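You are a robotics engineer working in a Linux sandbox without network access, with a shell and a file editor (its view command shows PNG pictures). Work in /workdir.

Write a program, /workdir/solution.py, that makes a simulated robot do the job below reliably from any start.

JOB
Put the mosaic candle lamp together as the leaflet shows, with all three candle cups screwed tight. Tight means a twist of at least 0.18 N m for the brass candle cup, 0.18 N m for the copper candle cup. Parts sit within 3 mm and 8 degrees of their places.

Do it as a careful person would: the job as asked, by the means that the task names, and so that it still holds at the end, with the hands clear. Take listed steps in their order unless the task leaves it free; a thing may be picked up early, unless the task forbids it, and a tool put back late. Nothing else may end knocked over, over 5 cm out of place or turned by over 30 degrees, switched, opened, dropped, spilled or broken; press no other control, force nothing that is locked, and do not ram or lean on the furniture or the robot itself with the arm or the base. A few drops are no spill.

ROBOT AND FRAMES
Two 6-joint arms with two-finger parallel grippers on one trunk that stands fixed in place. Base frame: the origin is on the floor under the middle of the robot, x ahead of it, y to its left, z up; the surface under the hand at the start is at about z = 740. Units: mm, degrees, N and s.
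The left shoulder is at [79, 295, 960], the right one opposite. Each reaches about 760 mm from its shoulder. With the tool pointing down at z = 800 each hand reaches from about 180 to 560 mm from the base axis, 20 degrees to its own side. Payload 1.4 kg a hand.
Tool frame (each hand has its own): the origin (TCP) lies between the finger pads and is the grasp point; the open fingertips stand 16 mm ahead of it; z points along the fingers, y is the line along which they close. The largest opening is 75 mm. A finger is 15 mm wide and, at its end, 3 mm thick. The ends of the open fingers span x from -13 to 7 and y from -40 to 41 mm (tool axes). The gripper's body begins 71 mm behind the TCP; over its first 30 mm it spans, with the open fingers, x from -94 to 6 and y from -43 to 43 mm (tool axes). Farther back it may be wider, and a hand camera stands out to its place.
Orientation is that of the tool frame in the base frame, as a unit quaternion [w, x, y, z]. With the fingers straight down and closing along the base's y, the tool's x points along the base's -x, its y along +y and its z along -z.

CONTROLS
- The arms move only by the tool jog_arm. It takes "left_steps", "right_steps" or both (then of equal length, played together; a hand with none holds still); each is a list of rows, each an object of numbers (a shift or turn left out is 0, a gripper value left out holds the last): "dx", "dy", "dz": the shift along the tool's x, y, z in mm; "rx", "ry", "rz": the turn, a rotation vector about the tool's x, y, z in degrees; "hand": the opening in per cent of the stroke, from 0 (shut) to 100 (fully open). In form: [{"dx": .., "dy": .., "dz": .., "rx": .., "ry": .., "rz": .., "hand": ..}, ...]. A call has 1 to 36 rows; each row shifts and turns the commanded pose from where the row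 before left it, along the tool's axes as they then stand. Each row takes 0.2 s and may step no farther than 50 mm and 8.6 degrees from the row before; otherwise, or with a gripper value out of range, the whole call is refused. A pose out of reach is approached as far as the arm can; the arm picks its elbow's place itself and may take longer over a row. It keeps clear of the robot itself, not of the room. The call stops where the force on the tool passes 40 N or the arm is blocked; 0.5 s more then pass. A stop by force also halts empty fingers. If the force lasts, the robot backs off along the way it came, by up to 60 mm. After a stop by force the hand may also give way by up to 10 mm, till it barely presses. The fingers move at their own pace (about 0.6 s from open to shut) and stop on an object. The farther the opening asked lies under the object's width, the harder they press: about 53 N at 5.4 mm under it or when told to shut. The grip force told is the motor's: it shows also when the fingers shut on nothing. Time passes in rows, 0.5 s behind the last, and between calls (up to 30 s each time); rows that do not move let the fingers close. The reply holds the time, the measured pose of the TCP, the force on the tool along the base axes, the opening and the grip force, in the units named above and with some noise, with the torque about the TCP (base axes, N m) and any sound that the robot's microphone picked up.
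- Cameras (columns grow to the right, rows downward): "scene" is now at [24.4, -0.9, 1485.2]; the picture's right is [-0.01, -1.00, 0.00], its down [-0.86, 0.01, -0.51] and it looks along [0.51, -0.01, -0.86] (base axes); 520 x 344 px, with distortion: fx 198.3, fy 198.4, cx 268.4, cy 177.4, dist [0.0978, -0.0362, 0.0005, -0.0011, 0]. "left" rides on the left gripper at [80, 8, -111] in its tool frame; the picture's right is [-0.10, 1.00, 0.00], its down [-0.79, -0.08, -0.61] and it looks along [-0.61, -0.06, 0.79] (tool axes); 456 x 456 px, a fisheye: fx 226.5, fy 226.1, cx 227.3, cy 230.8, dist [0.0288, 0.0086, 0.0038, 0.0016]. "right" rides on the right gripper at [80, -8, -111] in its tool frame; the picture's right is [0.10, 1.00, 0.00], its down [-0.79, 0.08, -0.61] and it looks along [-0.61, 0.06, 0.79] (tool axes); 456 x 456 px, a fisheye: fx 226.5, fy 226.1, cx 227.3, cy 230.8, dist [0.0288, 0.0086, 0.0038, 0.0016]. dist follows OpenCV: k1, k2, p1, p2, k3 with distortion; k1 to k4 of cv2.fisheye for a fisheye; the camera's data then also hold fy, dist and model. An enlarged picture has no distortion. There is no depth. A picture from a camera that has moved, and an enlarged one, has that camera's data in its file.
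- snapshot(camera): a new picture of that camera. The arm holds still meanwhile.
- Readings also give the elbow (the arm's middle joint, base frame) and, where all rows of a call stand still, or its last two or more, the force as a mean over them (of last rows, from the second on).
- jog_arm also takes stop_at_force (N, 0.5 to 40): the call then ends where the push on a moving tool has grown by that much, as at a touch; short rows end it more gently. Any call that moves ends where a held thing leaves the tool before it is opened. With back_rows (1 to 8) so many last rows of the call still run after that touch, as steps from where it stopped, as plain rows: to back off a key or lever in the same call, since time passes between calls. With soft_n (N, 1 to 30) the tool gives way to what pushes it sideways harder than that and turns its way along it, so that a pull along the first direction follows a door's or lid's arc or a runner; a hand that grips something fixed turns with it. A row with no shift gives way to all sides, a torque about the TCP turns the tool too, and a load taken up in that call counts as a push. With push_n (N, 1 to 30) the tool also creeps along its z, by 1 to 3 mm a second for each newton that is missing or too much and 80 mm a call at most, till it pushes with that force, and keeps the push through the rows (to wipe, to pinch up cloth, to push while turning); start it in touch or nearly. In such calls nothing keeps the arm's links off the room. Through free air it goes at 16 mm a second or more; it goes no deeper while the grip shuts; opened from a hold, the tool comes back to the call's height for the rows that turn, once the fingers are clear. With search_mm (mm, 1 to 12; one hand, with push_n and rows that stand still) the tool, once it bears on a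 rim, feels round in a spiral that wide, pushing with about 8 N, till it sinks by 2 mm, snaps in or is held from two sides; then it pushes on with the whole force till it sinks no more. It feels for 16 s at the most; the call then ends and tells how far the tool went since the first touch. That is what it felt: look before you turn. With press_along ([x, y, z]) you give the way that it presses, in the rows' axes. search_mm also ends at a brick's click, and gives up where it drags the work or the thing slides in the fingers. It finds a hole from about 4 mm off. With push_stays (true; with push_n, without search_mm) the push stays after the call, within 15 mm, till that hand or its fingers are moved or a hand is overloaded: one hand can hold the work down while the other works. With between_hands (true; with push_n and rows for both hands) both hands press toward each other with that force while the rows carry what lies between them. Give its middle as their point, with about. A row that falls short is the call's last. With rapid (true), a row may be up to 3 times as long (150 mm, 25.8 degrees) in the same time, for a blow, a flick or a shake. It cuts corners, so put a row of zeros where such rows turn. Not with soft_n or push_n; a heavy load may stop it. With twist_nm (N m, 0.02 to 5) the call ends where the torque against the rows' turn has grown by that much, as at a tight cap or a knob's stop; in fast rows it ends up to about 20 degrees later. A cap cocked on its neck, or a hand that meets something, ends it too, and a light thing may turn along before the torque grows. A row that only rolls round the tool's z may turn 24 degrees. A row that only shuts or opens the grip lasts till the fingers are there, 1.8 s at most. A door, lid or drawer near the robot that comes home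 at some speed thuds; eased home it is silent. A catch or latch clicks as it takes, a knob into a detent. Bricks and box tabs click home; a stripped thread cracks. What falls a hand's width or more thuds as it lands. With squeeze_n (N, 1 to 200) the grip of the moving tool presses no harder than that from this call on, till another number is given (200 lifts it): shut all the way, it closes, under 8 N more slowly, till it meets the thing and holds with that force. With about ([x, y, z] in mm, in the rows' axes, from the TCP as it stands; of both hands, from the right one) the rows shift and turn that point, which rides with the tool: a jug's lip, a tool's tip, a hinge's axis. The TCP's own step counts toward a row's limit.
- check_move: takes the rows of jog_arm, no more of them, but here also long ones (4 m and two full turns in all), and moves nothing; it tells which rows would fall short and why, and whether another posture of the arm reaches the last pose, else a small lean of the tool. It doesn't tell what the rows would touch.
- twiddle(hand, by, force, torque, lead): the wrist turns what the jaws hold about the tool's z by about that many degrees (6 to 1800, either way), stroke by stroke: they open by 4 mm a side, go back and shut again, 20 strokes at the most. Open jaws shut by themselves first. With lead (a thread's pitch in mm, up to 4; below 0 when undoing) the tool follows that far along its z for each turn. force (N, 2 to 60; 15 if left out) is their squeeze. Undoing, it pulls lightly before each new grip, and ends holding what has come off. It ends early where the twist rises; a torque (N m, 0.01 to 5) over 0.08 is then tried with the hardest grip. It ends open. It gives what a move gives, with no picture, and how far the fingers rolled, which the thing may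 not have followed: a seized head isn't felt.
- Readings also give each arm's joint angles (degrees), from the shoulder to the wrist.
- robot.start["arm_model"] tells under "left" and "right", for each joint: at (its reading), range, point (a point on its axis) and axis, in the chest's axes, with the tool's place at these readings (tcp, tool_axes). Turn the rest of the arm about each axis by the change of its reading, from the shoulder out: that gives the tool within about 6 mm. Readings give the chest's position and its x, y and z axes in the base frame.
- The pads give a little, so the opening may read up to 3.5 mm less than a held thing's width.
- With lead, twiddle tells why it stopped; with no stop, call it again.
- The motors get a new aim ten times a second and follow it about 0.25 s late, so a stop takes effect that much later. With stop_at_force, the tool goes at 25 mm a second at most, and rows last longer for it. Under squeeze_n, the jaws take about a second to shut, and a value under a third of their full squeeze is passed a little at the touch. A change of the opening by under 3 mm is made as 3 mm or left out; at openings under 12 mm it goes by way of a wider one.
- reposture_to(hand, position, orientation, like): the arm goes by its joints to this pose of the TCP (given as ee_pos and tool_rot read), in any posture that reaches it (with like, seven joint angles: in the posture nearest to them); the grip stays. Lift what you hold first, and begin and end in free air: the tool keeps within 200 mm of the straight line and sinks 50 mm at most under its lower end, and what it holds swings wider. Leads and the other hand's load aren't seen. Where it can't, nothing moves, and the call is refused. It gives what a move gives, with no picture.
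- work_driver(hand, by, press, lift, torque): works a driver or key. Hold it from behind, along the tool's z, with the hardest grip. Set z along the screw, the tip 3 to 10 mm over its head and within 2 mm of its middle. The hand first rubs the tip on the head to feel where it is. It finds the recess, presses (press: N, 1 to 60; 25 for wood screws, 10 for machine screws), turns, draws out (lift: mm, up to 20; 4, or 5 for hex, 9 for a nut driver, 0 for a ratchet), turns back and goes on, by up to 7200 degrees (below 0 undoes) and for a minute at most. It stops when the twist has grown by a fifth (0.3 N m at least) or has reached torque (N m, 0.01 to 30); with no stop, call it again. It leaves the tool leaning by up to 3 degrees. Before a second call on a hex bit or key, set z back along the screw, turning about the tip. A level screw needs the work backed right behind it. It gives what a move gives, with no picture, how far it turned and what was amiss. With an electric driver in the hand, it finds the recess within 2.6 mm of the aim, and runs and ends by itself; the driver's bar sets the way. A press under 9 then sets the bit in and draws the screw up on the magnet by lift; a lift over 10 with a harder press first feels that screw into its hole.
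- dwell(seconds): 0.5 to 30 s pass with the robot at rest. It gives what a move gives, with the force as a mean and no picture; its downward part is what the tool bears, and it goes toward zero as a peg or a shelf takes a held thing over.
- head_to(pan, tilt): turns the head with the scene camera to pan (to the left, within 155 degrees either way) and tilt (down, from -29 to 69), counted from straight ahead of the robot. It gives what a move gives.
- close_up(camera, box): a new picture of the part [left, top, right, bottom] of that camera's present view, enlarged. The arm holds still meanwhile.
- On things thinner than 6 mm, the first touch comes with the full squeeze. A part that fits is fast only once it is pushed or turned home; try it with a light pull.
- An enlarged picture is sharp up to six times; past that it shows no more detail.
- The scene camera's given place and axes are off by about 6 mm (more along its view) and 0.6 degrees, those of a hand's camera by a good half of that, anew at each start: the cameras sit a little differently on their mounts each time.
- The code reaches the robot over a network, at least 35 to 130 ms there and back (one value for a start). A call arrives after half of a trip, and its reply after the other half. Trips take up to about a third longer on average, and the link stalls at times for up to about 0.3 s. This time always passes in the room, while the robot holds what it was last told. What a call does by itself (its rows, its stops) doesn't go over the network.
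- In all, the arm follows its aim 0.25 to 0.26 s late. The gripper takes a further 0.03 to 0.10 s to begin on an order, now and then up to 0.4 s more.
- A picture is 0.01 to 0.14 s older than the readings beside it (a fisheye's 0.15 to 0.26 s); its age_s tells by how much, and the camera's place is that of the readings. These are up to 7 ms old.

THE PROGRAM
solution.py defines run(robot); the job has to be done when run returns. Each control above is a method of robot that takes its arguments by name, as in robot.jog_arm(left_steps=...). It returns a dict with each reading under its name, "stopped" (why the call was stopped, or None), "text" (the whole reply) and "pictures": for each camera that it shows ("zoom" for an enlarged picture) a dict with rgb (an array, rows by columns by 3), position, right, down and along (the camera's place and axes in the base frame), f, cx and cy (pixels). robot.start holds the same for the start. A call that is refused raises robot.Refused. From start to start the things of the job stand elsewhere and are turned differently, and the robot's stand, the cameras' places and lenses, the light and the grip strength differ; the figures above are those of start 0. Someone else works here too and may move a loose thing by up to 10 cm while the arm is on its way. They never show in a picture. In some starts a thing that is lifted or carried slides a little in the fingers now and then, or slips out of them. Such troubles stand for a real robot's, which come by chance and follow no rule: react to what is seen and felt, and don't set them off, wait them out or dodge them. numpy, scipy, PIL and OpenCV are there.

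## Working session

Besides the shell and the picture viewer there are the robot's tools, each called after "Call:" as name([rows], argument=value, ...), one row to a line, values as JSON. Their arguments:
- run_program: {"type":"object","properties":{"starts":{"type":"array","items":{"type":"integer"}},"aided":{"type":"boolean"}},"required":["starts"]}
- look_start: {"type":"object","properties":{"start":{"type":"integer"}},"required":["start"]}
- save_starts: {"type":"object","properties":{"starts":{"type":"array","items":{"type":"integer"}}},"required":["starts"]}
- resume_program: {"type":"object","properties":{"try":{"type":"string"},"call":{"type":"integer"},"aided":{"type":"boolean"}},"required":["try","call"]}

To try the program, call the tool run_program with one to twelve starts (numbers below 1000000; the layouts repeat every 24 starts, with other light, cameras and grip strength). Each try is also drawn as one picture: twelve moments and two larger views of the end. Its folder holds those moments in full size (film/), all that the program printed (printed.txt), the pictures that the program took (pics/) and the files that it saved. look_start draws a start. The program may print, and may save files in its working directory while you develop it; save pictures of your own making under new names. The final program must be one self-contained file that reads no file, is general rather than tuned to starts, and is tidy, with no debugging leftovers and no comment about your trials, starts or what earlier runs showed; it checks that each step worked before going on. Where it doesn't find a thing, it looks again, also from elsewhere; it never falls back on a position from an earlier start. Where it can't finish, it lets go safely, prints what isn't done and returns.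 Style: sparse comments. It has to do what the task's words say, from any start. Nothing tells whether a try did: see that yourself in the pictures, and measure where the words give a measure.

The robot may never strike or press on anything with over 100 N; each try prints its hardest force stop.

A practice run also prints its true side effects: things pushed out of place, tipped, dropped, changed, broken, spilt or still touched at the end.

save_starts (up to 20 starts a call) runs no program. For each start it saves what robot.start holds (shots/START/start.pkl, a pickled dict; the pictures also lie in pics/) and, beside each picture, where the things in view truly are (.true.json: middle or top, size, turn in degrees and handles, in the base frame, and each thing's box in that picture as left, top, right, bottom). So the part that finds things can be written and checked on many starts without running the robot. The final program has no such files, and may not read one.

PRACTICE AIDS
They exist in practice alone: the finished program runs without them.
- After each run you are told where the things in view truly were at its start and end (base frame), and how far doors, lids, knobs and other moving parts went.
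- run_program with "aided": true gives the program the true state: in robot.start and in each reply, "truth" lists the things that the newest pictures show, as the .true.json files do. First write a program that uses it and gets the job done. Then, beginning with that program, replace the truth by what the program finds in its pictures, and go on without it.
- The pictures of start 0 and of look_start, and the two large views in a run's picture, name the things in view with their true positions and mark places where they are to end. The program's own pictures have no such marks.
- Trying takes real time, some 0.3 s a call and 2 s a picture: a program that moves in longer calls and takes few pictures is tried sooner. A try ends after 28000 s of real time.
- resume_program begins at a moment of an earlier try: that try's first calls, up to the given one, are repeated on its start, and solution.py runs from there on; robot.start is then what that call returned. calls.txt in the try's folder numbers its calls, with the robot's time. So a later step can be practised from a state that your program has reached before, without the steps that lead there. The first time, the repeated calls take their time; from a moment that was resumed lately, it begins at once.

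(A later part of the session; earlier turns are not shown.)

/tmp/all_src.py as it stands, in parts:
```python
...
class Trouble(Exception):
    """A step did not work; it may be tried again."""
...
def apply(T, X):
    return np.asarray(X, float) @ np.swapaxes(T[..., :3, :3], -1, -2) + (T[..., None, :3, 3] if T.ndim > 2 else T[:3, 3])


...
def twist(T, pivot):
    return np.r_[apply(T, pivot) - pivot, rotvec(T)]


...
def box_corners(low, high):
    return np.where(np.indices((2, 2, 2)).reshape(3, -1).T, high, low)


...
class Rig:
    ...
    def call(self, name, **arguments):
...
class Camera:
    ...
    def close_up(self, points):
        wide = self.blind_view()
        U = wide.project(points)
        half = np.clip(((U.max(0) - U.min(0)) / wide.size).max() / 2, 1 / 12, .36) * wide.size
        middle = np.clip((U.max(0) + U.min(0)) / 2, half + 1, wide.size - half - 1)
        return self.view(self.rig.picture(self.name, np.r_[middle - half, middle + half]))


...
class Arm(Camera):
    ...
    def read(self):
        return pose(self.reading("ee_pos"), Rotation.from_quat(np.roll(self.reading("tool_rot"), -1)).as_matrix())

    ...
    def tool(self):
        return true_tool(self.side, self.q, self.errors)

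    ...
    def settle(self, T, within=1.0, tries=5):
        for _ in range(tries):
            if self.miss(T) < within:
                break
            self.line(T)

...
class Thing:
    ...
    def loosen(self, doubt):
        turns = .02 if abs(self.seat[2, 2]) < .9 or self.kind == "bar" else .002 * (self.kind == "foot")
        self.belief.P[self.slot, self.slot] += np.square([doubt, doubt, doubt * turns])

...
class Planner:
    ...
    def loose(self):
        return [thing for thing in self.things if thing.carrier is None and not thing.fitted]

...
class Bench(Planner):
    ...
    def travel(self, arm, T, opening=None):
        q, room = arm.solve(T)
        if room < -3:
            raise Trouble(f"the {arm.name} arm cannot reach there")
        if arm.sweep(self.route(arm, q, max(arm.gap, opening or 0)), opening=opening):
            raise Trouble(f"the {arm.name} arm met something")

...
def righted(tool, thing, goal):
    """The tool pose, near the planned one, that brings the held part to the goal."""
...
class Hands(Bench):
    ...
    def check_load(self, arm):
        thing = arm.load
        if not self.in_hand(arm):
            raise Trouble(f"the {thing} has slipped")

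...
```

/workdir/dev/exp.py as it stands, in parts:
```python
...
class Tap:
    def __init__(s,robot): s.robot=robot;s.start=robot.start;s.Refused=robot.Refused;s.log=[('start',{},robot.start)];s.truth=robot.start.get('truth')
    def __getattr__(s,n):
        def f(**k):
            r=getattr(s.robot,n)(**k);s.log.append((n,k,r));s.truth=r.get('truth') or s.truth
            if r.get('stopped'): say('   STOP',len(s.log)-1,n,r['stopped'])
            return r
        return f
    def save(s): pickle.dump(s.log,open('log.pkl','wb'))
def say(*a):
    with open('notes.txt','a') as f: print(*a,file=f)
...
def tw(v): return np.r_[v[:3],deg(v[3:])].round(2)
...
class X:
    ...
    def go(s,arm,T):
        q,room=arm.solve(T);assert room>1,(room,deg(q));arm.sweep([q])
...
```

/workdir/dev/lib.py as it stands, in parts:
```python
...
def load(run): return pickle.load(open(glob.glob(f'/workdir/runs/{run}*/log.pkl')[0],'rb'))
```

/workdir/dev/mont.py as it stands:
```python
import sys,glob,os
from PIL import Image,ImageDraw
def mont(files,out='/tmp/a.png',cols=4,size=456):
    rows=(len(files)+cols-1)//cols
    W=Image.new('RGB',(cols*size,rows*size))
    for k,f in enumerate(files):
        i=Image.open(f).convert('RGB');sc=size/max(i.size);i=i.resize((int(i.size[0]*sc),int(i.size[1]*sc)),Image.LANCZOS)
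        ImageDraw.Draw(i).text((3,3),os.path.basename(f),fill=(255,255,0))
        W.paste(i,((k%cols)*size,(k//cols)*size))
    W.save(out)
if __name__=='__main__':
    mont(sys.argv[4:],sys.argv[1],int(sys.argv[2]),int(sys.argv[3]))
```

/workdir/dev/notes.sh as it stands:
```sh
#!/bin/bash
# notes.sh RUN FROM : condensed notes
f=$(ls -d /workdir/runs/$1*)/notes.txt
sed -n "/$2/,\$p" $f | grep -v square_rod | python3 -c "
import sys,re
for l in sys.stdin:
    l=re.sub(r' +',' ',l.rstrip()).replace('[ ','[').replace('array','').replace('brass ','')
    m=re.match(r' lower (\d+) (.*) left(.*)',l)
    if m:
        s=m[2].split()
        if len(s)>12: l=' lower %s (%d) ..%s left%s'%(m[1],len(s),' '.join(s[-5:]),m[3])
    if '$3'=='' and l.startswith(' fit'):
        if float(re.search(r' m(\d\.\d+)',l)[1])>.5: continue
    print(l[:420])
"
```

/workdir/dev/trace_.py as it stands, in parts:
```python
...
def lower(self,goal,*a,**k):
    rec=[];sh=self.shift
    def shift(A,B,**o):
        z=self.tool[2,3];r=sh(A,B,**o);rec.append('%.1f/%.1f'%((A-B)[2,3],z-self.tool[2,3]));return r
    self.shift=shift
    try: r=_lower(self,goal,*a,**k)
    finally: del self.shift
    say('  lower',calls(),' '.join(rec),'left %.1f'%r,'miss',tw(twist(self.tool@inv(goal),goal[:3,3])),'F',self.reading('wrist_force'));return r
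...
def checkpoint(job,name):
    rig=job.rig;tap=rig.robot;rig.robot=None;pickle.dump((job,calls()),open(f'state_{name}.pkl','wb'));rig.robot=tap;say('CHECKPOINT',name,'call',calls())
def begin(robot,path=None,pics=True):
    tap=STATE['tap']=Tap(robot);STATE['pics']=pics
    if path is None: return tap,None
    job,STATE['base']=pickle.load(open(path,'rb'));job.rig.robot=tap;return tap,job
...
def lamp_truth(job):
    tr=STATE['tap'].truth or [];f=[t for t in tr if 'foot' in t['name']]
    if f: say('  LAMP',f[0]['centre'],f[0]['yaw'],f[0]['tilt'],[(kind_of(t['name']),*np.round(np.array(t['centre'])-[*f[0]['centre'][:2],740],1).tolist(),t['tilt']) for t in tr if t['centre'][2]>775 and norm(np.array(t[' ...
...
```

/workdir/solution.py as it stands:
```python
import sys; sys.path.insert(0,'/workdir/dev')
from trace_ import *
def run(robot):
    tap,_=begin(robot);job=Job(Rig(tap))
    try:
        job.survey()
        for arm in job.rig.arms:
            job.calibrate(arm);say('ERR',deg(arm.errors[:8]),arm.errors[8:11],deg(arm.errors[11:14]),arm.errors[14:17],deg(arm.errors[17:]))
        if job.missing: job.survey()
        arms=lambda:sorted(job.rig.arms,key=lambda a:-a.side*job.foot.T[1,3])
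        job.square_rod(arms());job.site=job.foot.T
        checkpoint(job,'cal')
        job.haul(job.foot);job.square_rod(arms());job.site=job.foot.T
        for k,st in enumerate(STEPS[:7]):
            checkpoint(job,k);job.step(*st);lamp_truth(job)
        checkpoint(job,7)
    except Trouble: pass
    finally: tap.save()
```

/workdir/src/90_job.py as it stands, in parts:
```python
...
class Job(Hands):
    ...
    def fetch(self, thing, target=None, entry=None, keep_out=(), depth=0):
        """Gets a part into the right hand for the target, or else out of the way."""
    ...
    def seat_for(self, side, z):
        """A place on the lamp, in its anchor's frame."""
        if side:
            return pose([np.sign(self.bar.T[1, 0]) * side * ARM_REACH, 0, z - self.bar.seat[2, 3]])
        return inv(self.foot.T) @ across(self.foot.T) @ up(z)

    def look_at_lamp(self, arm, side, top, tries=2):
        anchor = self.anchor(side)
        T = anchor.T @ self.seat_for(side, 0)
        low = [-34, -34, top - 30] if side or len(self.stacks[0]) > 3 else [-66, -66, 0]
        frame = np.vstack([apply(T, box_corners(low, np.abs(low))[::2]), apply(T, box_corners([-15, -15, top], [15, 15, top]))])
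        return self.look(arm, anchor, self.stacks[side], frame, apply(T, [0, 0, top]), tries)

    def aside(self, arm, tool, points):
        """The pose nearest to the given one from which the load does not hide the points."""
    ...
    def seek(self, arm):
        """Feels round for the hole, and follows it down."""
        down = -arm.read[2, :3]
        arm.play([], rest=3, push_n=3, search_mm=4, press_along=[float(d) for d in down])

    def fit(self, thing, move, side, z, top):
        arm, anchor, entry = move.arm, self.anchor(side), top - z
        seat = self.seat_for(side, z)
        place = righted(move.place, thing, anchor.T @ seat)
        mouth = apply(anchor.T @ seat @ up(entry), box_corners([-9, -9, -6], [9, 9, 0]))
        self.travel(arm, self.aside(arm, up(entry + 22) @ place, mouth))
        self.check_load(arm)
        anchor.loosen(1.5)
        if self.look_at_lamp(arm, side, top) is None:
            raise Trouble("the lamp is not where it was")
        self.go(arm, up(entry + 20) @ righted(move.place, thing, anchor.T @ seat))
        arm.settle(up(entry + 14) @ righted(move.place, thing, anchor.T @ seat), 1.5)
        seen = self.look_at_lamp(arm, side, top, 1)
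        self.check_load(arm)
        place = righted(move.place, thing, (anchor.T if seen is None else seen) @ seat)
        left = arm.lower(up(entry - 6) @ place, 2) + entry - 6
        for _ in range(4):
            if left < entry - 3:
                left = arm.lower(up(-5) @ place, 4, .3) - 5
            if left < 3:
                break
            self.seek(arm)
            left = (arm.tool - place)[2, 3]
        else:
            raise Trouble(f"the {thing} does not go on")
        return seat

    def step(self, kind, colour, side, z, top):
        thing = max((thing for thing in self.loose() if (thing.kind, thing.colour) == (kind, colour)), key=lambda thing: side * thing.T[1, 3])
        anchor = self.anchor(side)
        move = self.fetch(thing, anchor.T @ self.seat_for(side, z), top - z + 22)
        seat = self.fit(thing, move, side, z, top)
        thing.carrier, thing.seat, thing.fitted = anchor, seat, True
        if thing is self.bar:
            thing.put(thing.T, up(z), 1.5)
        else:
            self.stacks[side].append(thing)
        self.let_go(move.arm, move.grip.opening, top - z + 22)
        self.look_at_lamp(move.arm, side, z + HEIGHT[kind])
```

```bash
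cd /workdir; dev/notes.sh 020_start3 "CHECKPOINT cal"
```

```text
CHECKPOINT cal call 56
TAKE 56 foot [367. 63. 826.] left -66/61 > -96/61 [290. 0. 740.] w 8 cost 4
 lower 65 4.0/4.3 4.0/5.3 left -0.7 miss [-0.64 0.45 -0.7 0.05 0.36 -0.01] F [-0.8, 0.6, 1.5]
 took True gap 7.9 truth (([-1.8, 1.1, -0.2]), -66.0, 0)
 slid z0 t0 F1,0 | z1 t1 F6,-10 | z1 t1 F6,-12 | z1 t1 F5,-9 | z2 t2 F5,-9 | z3 t2 F5,-11 | z3 t1 F4,-12 | z3 t1 F2,-11 | z4 t1 F2,-11 | z5 t1 F2,-12 | z6 t2 F2,-13 | z7 t2 F2,-14 | z7 t2 F1,-14 | z8 t2 F2,-15 | z6 t2 F5,-7 | z8 t2 F1,-17 | z4 t1 F6,5 goal [290. 0.] -6.179585314873469 is [287.78 2.05] (([-0.8, 3. , -0.2]), -96.0, 0)
 square -5.000479832150273 (([-0.9, 3.8, -0.2]), -96.0, 0)
CHECKPOINT 0 call 104
TAKE 104 bell [395. -122. 753.] right -79/-29 > -65/-29 [288. 1. 772.] w 43 cost 11
 lower 116 4.0/3.4 4.0/4.3 2.0/1.5 left -0.7 miss [-0.46 0.27 -0.69 0.1 0.34 0. ] F [-0.7, -0.4, 1.5]
 took True gap 40.6 truth (([-0. , 1.8, 0. ]), 3.0, 0)
 seat True gap 40.6 mid [3.41 0.36 6.35] lean 0.9
 seat True gap 40.6 mid [3.05 1.06 6.05] lean 0.4
 seat True gap 40.6 mid [2.89 0.91 6. ] lean 0.2
 lower 139 2.0/0.3 2.0/2.7 2.0/0.9 2.0/1.4 2.0/0.9 2.0/3.0 2.0/1.5 2.0/1.5 2.0/3.0 2.0/1.5 2.0/2.0 2.0/1.3 left 0.0 miss [0.29 0.08 0.01 0.09 -0.17 -0.09] F [-0.9, 0.0, 0.1]
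 lower 174 (35) ..4.0/4.2 4.0/3.8 4.0/3.9 4.0/0.6 -3.3/-0.5 left 5.3 miss [-1.2 0.86 5.28 0.54 0.7 -0.09] F [-0.8, -1.9, 1.4]
 LAMP [287.0, 5.0, 826.0] -96.0 0 [('bell', -1.0, 0.0, 45.0, 0)]
CHECKPOINT 1 call 177
TAKE 177 painted ball [579. 134. 762.] left 99/-29 > 64/-29 [288. 2. 798.] w 50 cost 11
 lower 191 4.0/1.4 4.0/3.1 2.0/0.5 2.0/1.8 left -0.3 miss [-0.16 0.59 -0.26 -0.19 -0.13 0.15] F [-0.4, -0.4, 1.0]
 took True gap 46.2 truth (([-0.7, -0.5, 0. ]), -15.0, 0)
 seat True gap 46.2 mid [1.24 -0.62 -0.26] lean 0.4
 seat True gap 46.2 mid [1.12 -0.86 -1.01] lean 1.0
 seat True gap 46.2 mid [0.78 -1.13 -1.27] lean 0.1
 lower 214 2.0/0.4 2.0/1.6 2.0/1.9 2.0/1.9 2.0/2.6 2.0/1.1 2.0/2.1 2.0/3.0 2.0/2.1 2.0/1.6 left 0.2 miss [-1.23 -1.27 0.17 -0.14 -0.17 -0.28] F [-0.1, 1.2, -0.3]
 lower 244 (30) ..4.0/4.2 4.0/4.0 4.0/3.4 4.0/0.6 -3.3/-0.8 left 6.2 miss [-0.54 -1.07 6.24 -0.78 0.31 -0.07] F [-0.4, 4.2, 2.9]
 LAMP [287.0, 5.0, 826.0] -96.0 0 [('bell', -1.0, 0.0, 45.0, 0), ('ball', 0.0, -1.0, 80.0, 0)]
CHECKPOINT 2 call 247
TAKE 247 bar [421. 421. 752.] left -10/0 > -94/0 [288. 2. 842.] w 32 cost 15
 lower 258 4.0/2.7 4.0/3.9 left 0.4 miss [-0.71 0.74 0.45 0.07 -0.03 -0.03] F [-0.5, -0.3, 0.4]
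 took True gap 29.7 truth (([0.2, -0.3, 0.5]), 170.0, 0)
 seat True gap 29.7 mid [-0.14 0.36 5.01] lean 0.2
 seat True gap 29.7 mid [1.19 1.51 5.95] lean 0.9
 seat True gap 29.7 mid [1.71 1.65 7.36] lean 0.5
 lower 281 2.0/0.1 2.0/1.4 2.0/2.1 2.0/1.6 2.0/3.6 2.0/2.4 2.0/1.6 2.0/0.9 2.0/0.3 2.0/0.4 -3.9/-0.7 left 3.5 miss [0.51 -0.27 3.54 -0.3 -0.17 0.14] F [-1.8, 2.5, -4.1]
 seek 282 ['the left tool went since the first touch: [1.4, 9.2, 0.0]'] gap 29.7
 lower 285 4.0/0.6 4.0/0.4 -3.4/-0.4 left 72.3 miss [1.42 7.51 72.29 0.77 -0.34 -0.24] F [-0.8, 2.4, 7.4]
 seek 286 ['the left tool went since the first touch: [-4.6, -4.5, -1.0]'] gap 29.7
 lower 290 4.0/0.9 4.0/7.4 4.0/0.7 -3.0/-0.7 left 63.7 miss [-2.71 3.8 63.72 0.4 -0.44 0. ] F [-0.6, 2.3, 2.5]
 seek 291 ['the left tool went since the first touch: [0.3, -0.1, -42.4]'] gap 29.7
 lower 299 4.0/3.9 4.0/3.4 4.0/3.6 4.0/5.1 4.0/3.0 2.8/0.9 2.0/0.2 -3.4/-0.4 left 2.1 miss [-2.67 1.61 2.07 0.12 0.38 0.22] F [-0.2, -0.2, 5.7]
 LAMP [287.0, 5.0, 826.0] -96.0 0 [('bell', -1.0, 0.0, 45.0, 0), ('ball', 0.0, -1.0, 80.0, 0), ('bar', 0.0, 0.0, 114.0, 0)]
CHECKPOINT 3 call 302
TAKE 302 column [505. -75. 762.] right 10/30 > 75/30 [289. 2. 854.] w 28 cost 11
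 lower 314 4.0/4.1 4.0/5.1 left -1.1 miss [-0.09 -1.04 -1.15 -0.11 0.13 -0.19] F [-3.5, -1.8, 1.8]
 took True gap 27.1 truth (([-1.4, 1.2, 0.5]), -124.0, 0)
 seat True gap 27.1 mid [-0.12 -0.98 -1.17] lean 0.3
 seat True gap 27.1 mid [0.32 -0.91 -1.72] lean 0.5
 seat True gap 27.1 mid [0.39 -1.39 -1.22] lean 0.2
 lower 336 2.0/2.3 2.0/1.5 2.0/1.1 2.0/2.4 2.0/1.9 2.0/3.5 2.0/0.7 2.0/2.9 2.0/1.5 2.0/1.4 left 0.3 miss [-0.29 0.66 0.26 0.16 0.13 0.12] F [-0.4, 0.7, -0.1]
 lower 352 (16) ..4.0/3.9 4.0/4.3 4.0/2.3 4.0/0.6 -4.2/-0.9 left 4.5 miss [0.8 0.68 4.54 0.27 -0.2 0.03] F [-1.8, -2.0, 8.5]
 LAMP [287.0, 5.0, 826.0] -96.0 0 [('bell', -1.0, 0.0, 45.0, 0), ('ball', 0.0, -1.0, 80.0, 0), ('bar', 0.0, 0.0, 114.0, 0), ('column', 0.0, 0.0, 136.0, 0)]
CHECKPOINT 4 call 355
TAKE 355 pan [648. 310. 746.] left -20/42 > 59/42 [380. 420. 740.] w 59.5 cost 19
 lower 367 4.0/3.1 4.0/4.7 left 0.1 miss [0.03 -0.59 0.11 0.05 -0.08 0.03] F [0.4, 0.4, 0.9]
 took True gap 56.4 truth (([-2.9, -0.6, 1. ]), 176.0, 0)
 seat True gap 56.4 mid [3.04 -0.12 14.1 ] lean 0.9
 seat True gap 56.4 mid [3.07 -1.34 13.96] lean 1.3
 seat True gap 56.4 mid [3.09 -1.34 13.82] lean 0.3
 lower 385 3.0/2.0 3.0/3.3 3.0/2.2 3.0/3.6 3.0/2.0 3.0/1.1 3.0/0.3 -4.6/-1.2 left 5.0 miss [2. 1.26 4.97 0.6 -0.45 0.17] F [0.5, -0.7, -0.5]
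 set pan truth (([-0.7, -2.7, 0. ]), -104.0, 0)
TAKE 388 pan [382. 420. 746.] left 110/0 > -134/0 [297. 96. 854.] w 59.5 cost 10
 lower 398 4.0/2.8 4.0/4.4 left 0.2 miss [0.41 -0.49 0.21 -0.09 -0.28 0.04] F [0.1, 0.6, 1.7]
 took True gap 58.1 truth (([-0.7, -2.3, 1. ]), -104.0, 0)
 seat True gap 58.1 mid [0.06 -0.39 11.38] lean 0.6
 seat True gap 58.1 mid [-0.3 1.49 11.99] lean 0.3
 seat True gap 58.1 mid [-0.4 1.24 12.26] lean 0.1
 lower 421 2.0/2.5 2.0/2.0 2.0/2.1 2.0/2.0 2.0/2.7 2.0/2.4 2.0/1.0 2.0/2.0 2.0/2.5 2.0/1.0 left -0.2 miss [-0.02 -0.63 -0.22 0.01 0.15 0.07] F [0.3, 0.3, 0.0]
 lower 424 4.0/4.5 4.0/3.3 3.9/4.2 left -0.3 miss [-0.09 0.1 -0.29 -0.01 -0.1 -0.03] F [0.2, -1.0, 5.5]
 LAMP [287.0, 5.0, 826.0] -96.0 0 [('bell', -1.0, 0.0, 45.0, 0), ('ball', 0.0, -1.0, 80.0, 0), ('bar', 0.0, -1.0, 114.0, 0), ('column', 0.0, -1.0, 136.0, 0), ('pan', 9.0, 94.0, 120.0, 0)]
CHECKPOINT 5 call 427
TAKE 427 pan [450. 293. 746.] left 9/15 > -55/15 [278. -92. 854.] w 59.5 cost 10
 lower 437 4.0/2.7 3.9/3.7 left 0.1 miss [0.01 -0.27 0.14 -0.02 0.07 0.22] F [-1.4, 0.5, 1.1]
 took True gap 57.1 truth (([-2.5, -1.1, 1. ]), 170.0, 0)
 seat True gap 57.1 mid [1.82 -0.23 12.47] lean 0.1
 seat True gap 57.1 mid [1.78 0.97 12.52] lean 0.6
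 seat True gap 57.1 mid [1.47 1.47 12.72] lean 0.1
 lower 460 2.0/0.5 2.0/0.6 2.0/1.8 2.0/2.9 2.0/1.8 2.0/2.8 2.0/2.1 2.0/0.9 2.0/3.0 2.0/0.8 2.0/0.7 left 0.3 miss [0.5 -0.21 0.33 -0.2 -0.07 0.12] F [0.9, -0.1, 0.6]
 lower 464 4.0/4.5 4.0/2.9 4.0/2.7 2.2/2.5 left -0.3 miss [0.96 -0.17 -0.33 -0.31 -0.27 0.14] F [-1.9, 2.8, 3.3]
 LAMP [287.0, 5.0, 826.0] -96.0 0 [('bell', -1.0, 0.0, 45.0, 0), ('ball', 0.0, -1.0, 80.0, 0), ('bar', 0.0, 0.0, 114.0, 0), ('column', 0.0, 0.0, 136.0, 0), ('pan', -9.0, -95.0, 120.0, 0), ('pan', 8.0, 94.0, 120.0, 0)]
CHECKPOINT 6 call 467
TAKE 467 pan [553. 305. 746.] left 0/15 > -54/15 [289. 2. 899.] w 59.5 cost 10
 lower 477 4.0/3.2 4.0/3.8 2.0/2.4 left -0.9 miss [0.24 0.04 -0.93 -0.06 -0.15 -0.18] F [-0.9, 0.6, 1.4]
 took True gap 58.4 truth (([-3.2, -2.5, 0. ]), -149.0, 0)
 seat True gap 58.4 mid [1.93 -0.42 11.98] lean 0.2
 seat True gap 58.4 mid [2.06 0.88 11.52] lean 0.3
 seat True gap 58.4 mid [2.02 0.87 11.44] lean 0.3
 lower 499 2.0/3.0 2.0/2.8 2.0/1.9 2.0/3.9 2.0/1.7 2.0/1.8 2.0/1.2 2.0/1.0 2.0/1.2 2.0/2.7 left -0.4 miss [0.12 -0.23 -0.38 -0.22 -0.09 0.01] F [1.0, -0.7, 0.5]
 lower 503 4.0/3.5 4.0/4.1 4.0/0.5 -3.3/-0.5 left 5.1 miss [0.45 -0.62 5.09 -0.12 -0.14 0.03] F [-1.1, 1.9, 1.9]
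 LAMP [287.0, 5.0, 826.0] -96.0 0 [('bell', -1.0, 0.0, 45.0, 0), ('ball', 0.0, -1.0, 80.0, 0), ('bar', 0.0, 0.0, 114.0, 0), ('column', 0.0, -1.0, 136.0, 0), ('pan', -1.0, 0.0, 165.0, 0), ('pan', -9.0, -95.0, 120.0, 0), ('pan', 8.0, 94.0, 120.0, 0)]
CHECKPOINT 7 call 506
```

```bash
cd /workdir; dev/notes.sh 020_start0 "SURVEY" | tail -20; ls -la --time-style=full-iso runs/020_start3/*.pkl runs/020_start0/*.pkl runs/020_start3/solution.py| awk '{print $7,$9}'; ls -la --time-style=full-iso runs/020_start3/fits | awk '{print $7,$9}' | sed -n '4~12p'; nproc
```

```text
SURVEY 11 17 missing []
ERR [-0.29 0.02 0.41 -3.04 -1.27 1.8 0.62 0.56] [-14.46 3.39 2.34] [0.09 -0.32 0.14] [3.93 -0.31 -4.13] [0.16 -0.35 0.06]
ERR [0.26 0.2 0.01 -0.47 2.03 -0.13 0.62 0.5 ] [-5.85 1.48 -3.04] [0.06 -0.88 0.13] [2.3 1.14 -3.63] [0.04 0. 0.05]
 square 68.27267626230925 (([0.8, 1. , -0.2]), 158.0, 0)
CHECKPOINT cal call 59
TAKE 59 column [310. -73. 762.] right -20/0 > -19/0 [340. -240. 740.] w 28 cost 15
 fit 0066_43_look column m0.01 n 419 s7 [0.08 -0.09 0.08 0. -0. 0. ]
 fit 0067_44_look column m0.01 n 229 s24 [0.26 -6.36 0.05 0. 0. 0. ]
TROUBLE 67 the column is not where it was
06:33:02.815880544 runs/020_start0/log.pkl
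06:32:45.139879898 runs/020_start0/state_cal.pkl
06:43:46.175904059 runs/020_start3/log.pkl
06:31:23.371651466 runs/020_start3/solution.py
06:33:26.228825074 runs/020_start3/state_0.pkl
06:34:34.965696697 runs/020_start3/state_1.pkl
06:35:49.943886653 runs/020_start3/state_2.pkl
06:37:47.755890959 runs/020_start3/state_3.pkl
06:39:09.144648554 runs/020_start3/state_4.pkl
06:41:20.356242163 runs/020_start3/state_5.pkl
06:42:31.655901335 runs/020_start3/state_6.pkl
06:43:46.107904056 runs/020_start3/state_7.pkl
06:32:45.599879915 runs/020_start3/state_cal.pkl
06:31:48.307877821 0013_1_learn.jpg
06:32:10.287878625 0030_13_look.jpg
06:32:34.155879497 0048_25_look.jpg
06:33:40.171881910 0119_55_in_hand.jpg
06:35:02.819884930 0203_67_look.jpg
06:37:54.953088316 0305_79_look.jpg
06:39:37.107894956 0370_91_in_hand.jpg
06:41:20.352910674 0427_103_look.jpg
06:42:43.312333999 0474_115_look.jpg
2
```

```bash
cd /workdir; python3 - <<'E'
s=open('src/90_job.py').read()
a=s.index('    def fit(self');b=s.index('    def step(self')
s=s[:a]+'''    def present(self, thing, move, side, z, top):
        """Brings the held part over its place; gives the tool's pose at which it would be home."""
        arm, anchor, seat, entry = move.arm, self.anchor(side), self.seat_for(side, z), top - z
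        mouth = apply(anchor.T @ seat @ up(entry), box_corners([-9, -9, -6], [9, 9, 0]))
        self.travel(arm, self.aside(arm, up(entry + 22) @ righted(move.place, thing, anchor.T @ seat), mouth))
        self.check_load(arm)
        anchor.loosen(1.5)
        if self.look_at_lamp(arm, side, top) is None:
            raise Trouble("the lamp is not where it was")
        self.go(arm, up(entry + 20) @ righted(move.place, thing, anchor.T @ seat))
        arm.settle(up(entry + 14) @ righted(move.place, thing, anchor.T @ seat), 1.5)
        seen = self.look_at_lamp(arm, side, top, 1)
        self.check_load(arm)
        return righted(move.place, thing, (anchor.T if seen is None else seen) @ seat)

    def thread_on(self, arm, place, entry):
        left = arm.lower(up(entry - 6) @ place, 2) + entry - 6
        for _ in range(4):
            if left < entry - 3:
                left = arm.lower(up(-5) @ place, 4, .3) - 5
            if left < 3:
                return
            self.seek(arm)
            left = (arm.tool - place)[2, 3]
        raise Trouble(f"the {arm.load} does not go on")

'''+s[b:]
s=s.replace('''        seat = self.fit(thing, move, side, z, top)
        thing.carrier, thing.seat, thing.fitted = anchor, seat, True''','''        self.thread_on(move.arm, self.present(thing, move, side, z, top), top - z)
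        thing.carrier, thing.seat, thing.fitted = anchor, self.seat_for(side, z), True''')
open('src/90_job.py','w').write(s)
s=open('dev/exp.py').read()
s=s.replace("            r=getattr(s.robot,n)(**k);","            t0=time.time();r=getattr(s.robot,n)(**k);s.times.append((n,time.time()-t0));")
s=s.replace("s.robot=robot;","s.robot=robot;s.times=[];s.t0=time.time();")
s=s.replace("def save(s): pickle","def save(s): say('TIMES total %.0f cpu %.0f'%(time.time()-s.t0,time.process_time()),{n:(sum(m==n for m,t in s.times),round(sum(t for m,t in s.times if m==n))) for n in dict(s.times)});pickle")
open('dev/exp.py','w').write(s)
E
cat > solution.py <<'E'
import sys; sys.path.insert(0,'/workdir/dev')
from trace_ import *
def run(robot):
    tap,job=begin(robot,'/workdir/runs/020_start3/state_7.pkl')
    try:
        kind,colour,side,z,top=STEPS[7]
        thing=max((t for t in job.loose() if (t.kind,t.colour)==(kind,colour)),key=lambda t:side*t.T[1,3])
        move=job.fetch(thing,job.bar.T@job.seat_for(side,z),top-z+22);arm=move.arm
        place=job.present(thing,move,side,z,top)
        arm.lower(place,2);job.tmp=thing,move,place
        checkpoint(job,'cup')
        for k in range(3):
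            r=job.rig.call('twiddle',hand=arm.name,by=1440,force=15,torque=.3,lead=1.0);say(r['text'] if k==0 else [l for l in r['text'].split('\n') if not l.startswith(('left_','right_','chest','head'))],tw(twist(arm.tool@inv(place),place[:3,3])))
            arm.close_up(apply(place,box_corners([-35,-35,-15],[35,35,35])));lamp_truth(job)
    except Trouble: pass
    finally: tap.save()
E
```

```text
(no output)
```

Call:
resume_program(try="020_start3", call=506, aided=true)

```text
start 3: the program ran to its end; ended at 718 s after 15 calls; force stops 0; side effects: candle cup0 is still touched; candle cup0 does not stay where it was left; picture: runs/021_start3/film.png
truly, at the start (base frame, mm): lamp foot middle [365.0, 64.0, 826.0], turned -66.0 degrees; brass bell middle [394.0, -120.0, 753.0], turned 3.0 degrees; painted ball middle [577.0, 135.0, 762.0], turned -16.0 degrees; arm bar middle [420.0, 420.0, 752.0], turned 169.0 degrees; brass column middle [503.0, -72.0, 762.0], turned -124.0 degrees; drip pan middle [550.0, 303.0, 746.0], turned -149.0 degrees; short candle middle [649.0, -326.0, 761.0], turned -90.0 degrees; blue mosaic shade middle [686.0, -25.0, 780.0], turned 2.0 degrees; drip pan middle [447.0, 292.0, 746.0], turned 169.0 degrees; short candle middle [445.0, -370.0, 761.0], turned -3.0 degrees; blue mosaic shade middle [511.0, -233.0, 780.0], turned -2.0 degrees; drip pan middle [643.0, 308.0, 746.0], turned 176.0 degrees; short candle middle [495.0, 27.0, 761.0], turned -115.0 degrees; red mosaic shade middle [273.0, -326.0, 780.0], turned -57.0 degrees; brass candle cup middle [634.0, 45.0, 754.0], turned 88.0 degrees; brass candle cup middle [474.0, -143.0, 754.0], turned -166.0 degrees
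truly, at the end (base frame, mm): lamp foot middle [287.0, 5.0, 826.0], turned -96.0 degrees; brass bell middle [286.0, 5.0, 785.0], turned 17.0 degrees; painted ball middle [287.0, 4.0, 820.0], turned -50.0 degrees; arm bar middle [287.0, 5.0, 854.0], turned 85.0 degrees; brass column middle [287.0, 4.0, 876.0], turned -59.0 degrees; drip pan middle [286.0, 5.0, 905.0], turned 156.0 degrees; short candle middle [649.0, -326.0, 761.0], turned -90.0 degrees; blue mosaic shade middle [686.0, -25.0, 780.0], turned 2.0 degrees; drip pan middle [278.0, -90.0, 860.0], turned 104.0 degrees; short candle middle [445.0, -370.0, 761.0], turned -3.0 degrees; blue mosaic shade middle [511.0, -233.0, 780.0], turned -2.0 degrees; drip pan middle [295.0, 99.0, 860.0], turned 11.0 degrees; short candle middle [495.0, 27.0, 761.0], turned -115.0 degrees; red mosaic shade middle [273.0, -326.0, 780.0], turned -57.0 degrees; brass candle cup middle [631.0, 48.0, 754.0], turned 136.0 degrees; brass candle cup middle [474.0, -143.0, 754.0], turned -166.0 degrees
```

```bash
cd /workdir; dev/notes.sh 021 "TAKE"
```

```text
TAKE 506 cup [636. 45. 753.] right 55/56 > -130/-31 [280. -440. 740.] w 27 cost 35
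 fit 0509_2_facing_right cup m0.46 n 185 s8 [4.21 -0.65 0.54 0.13 -0.01 -4.57]
 lower 520 4.0/4.0 3.0/3.8 left -0.7 miss [-0.73 -0.77 -0.74 -0.2 0.49 -0.22] F [-4.3, -1.8, 1.7]
TROUBLE 521 the hand missed the cup
TIMES total 33 cpu 8 {'jog_arm': (10, 21), 'close_up': (4, 3), 'snapshot': (1, 1)}
```

```bash
cd /workdir; python3 - <<'E'
import sys; sys.path.insert(0,'/workdir/dev')
from lib import *
log=load('021')
print(log[-1][2]['right_finger_gap'])
E
cat runs/021_start3/notes.txt | cut -c1-150; python3 dev/mont.py /tmp/a.png 3 520 runs/021_start3/fits/*  $(ls runs/021_start3/film/* | tail -1)
```

```text
31.4
TAKE 506 brass cup [636.  45. 753.] right 55/56 > -130/-31 [ 280. -440.  740.] w 27 cost 35
  fit 0509_1_facing_right brass cup m1.00 n 215 s8 [ 2.56 -1.76  2.68  0.15 -0.01 -3.54]
  fit 0509_2_facing_right brass cup m0.46 n 185 s8 [ 4.21 -0.65  0.54  0.13 -0.01 -4.57]
  fit 0510_3_look brass cup m0.99 n 198 s10 [ 2.72 -1.55  2.4   0.06 -0.09 -3.55]
  fit 0514_4_look brass cup m0.89 n 355 s6 [-3.03  1.54  0.41  0.16 -0.07  0.07]
  fit 0516_5_look brass cup m0.94 n 355 s6 [-1.49  1.33 -0.1   0.06 -0.02  0.11]
  lower 520 4.0/4.0 3.0/3.8 left -0.7 miss [-0.73 -0.77 -0.74 -0.2   0.49 -0.22] F [-4.3, -1.8, 1.7]
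TROUBLE 521 the hand missed the brass cup
TIMES total 33 cpu 8 {'jog_arm': (10, 21), 'close_up': (4, 3), 'snapshot': (1, 1)}
```

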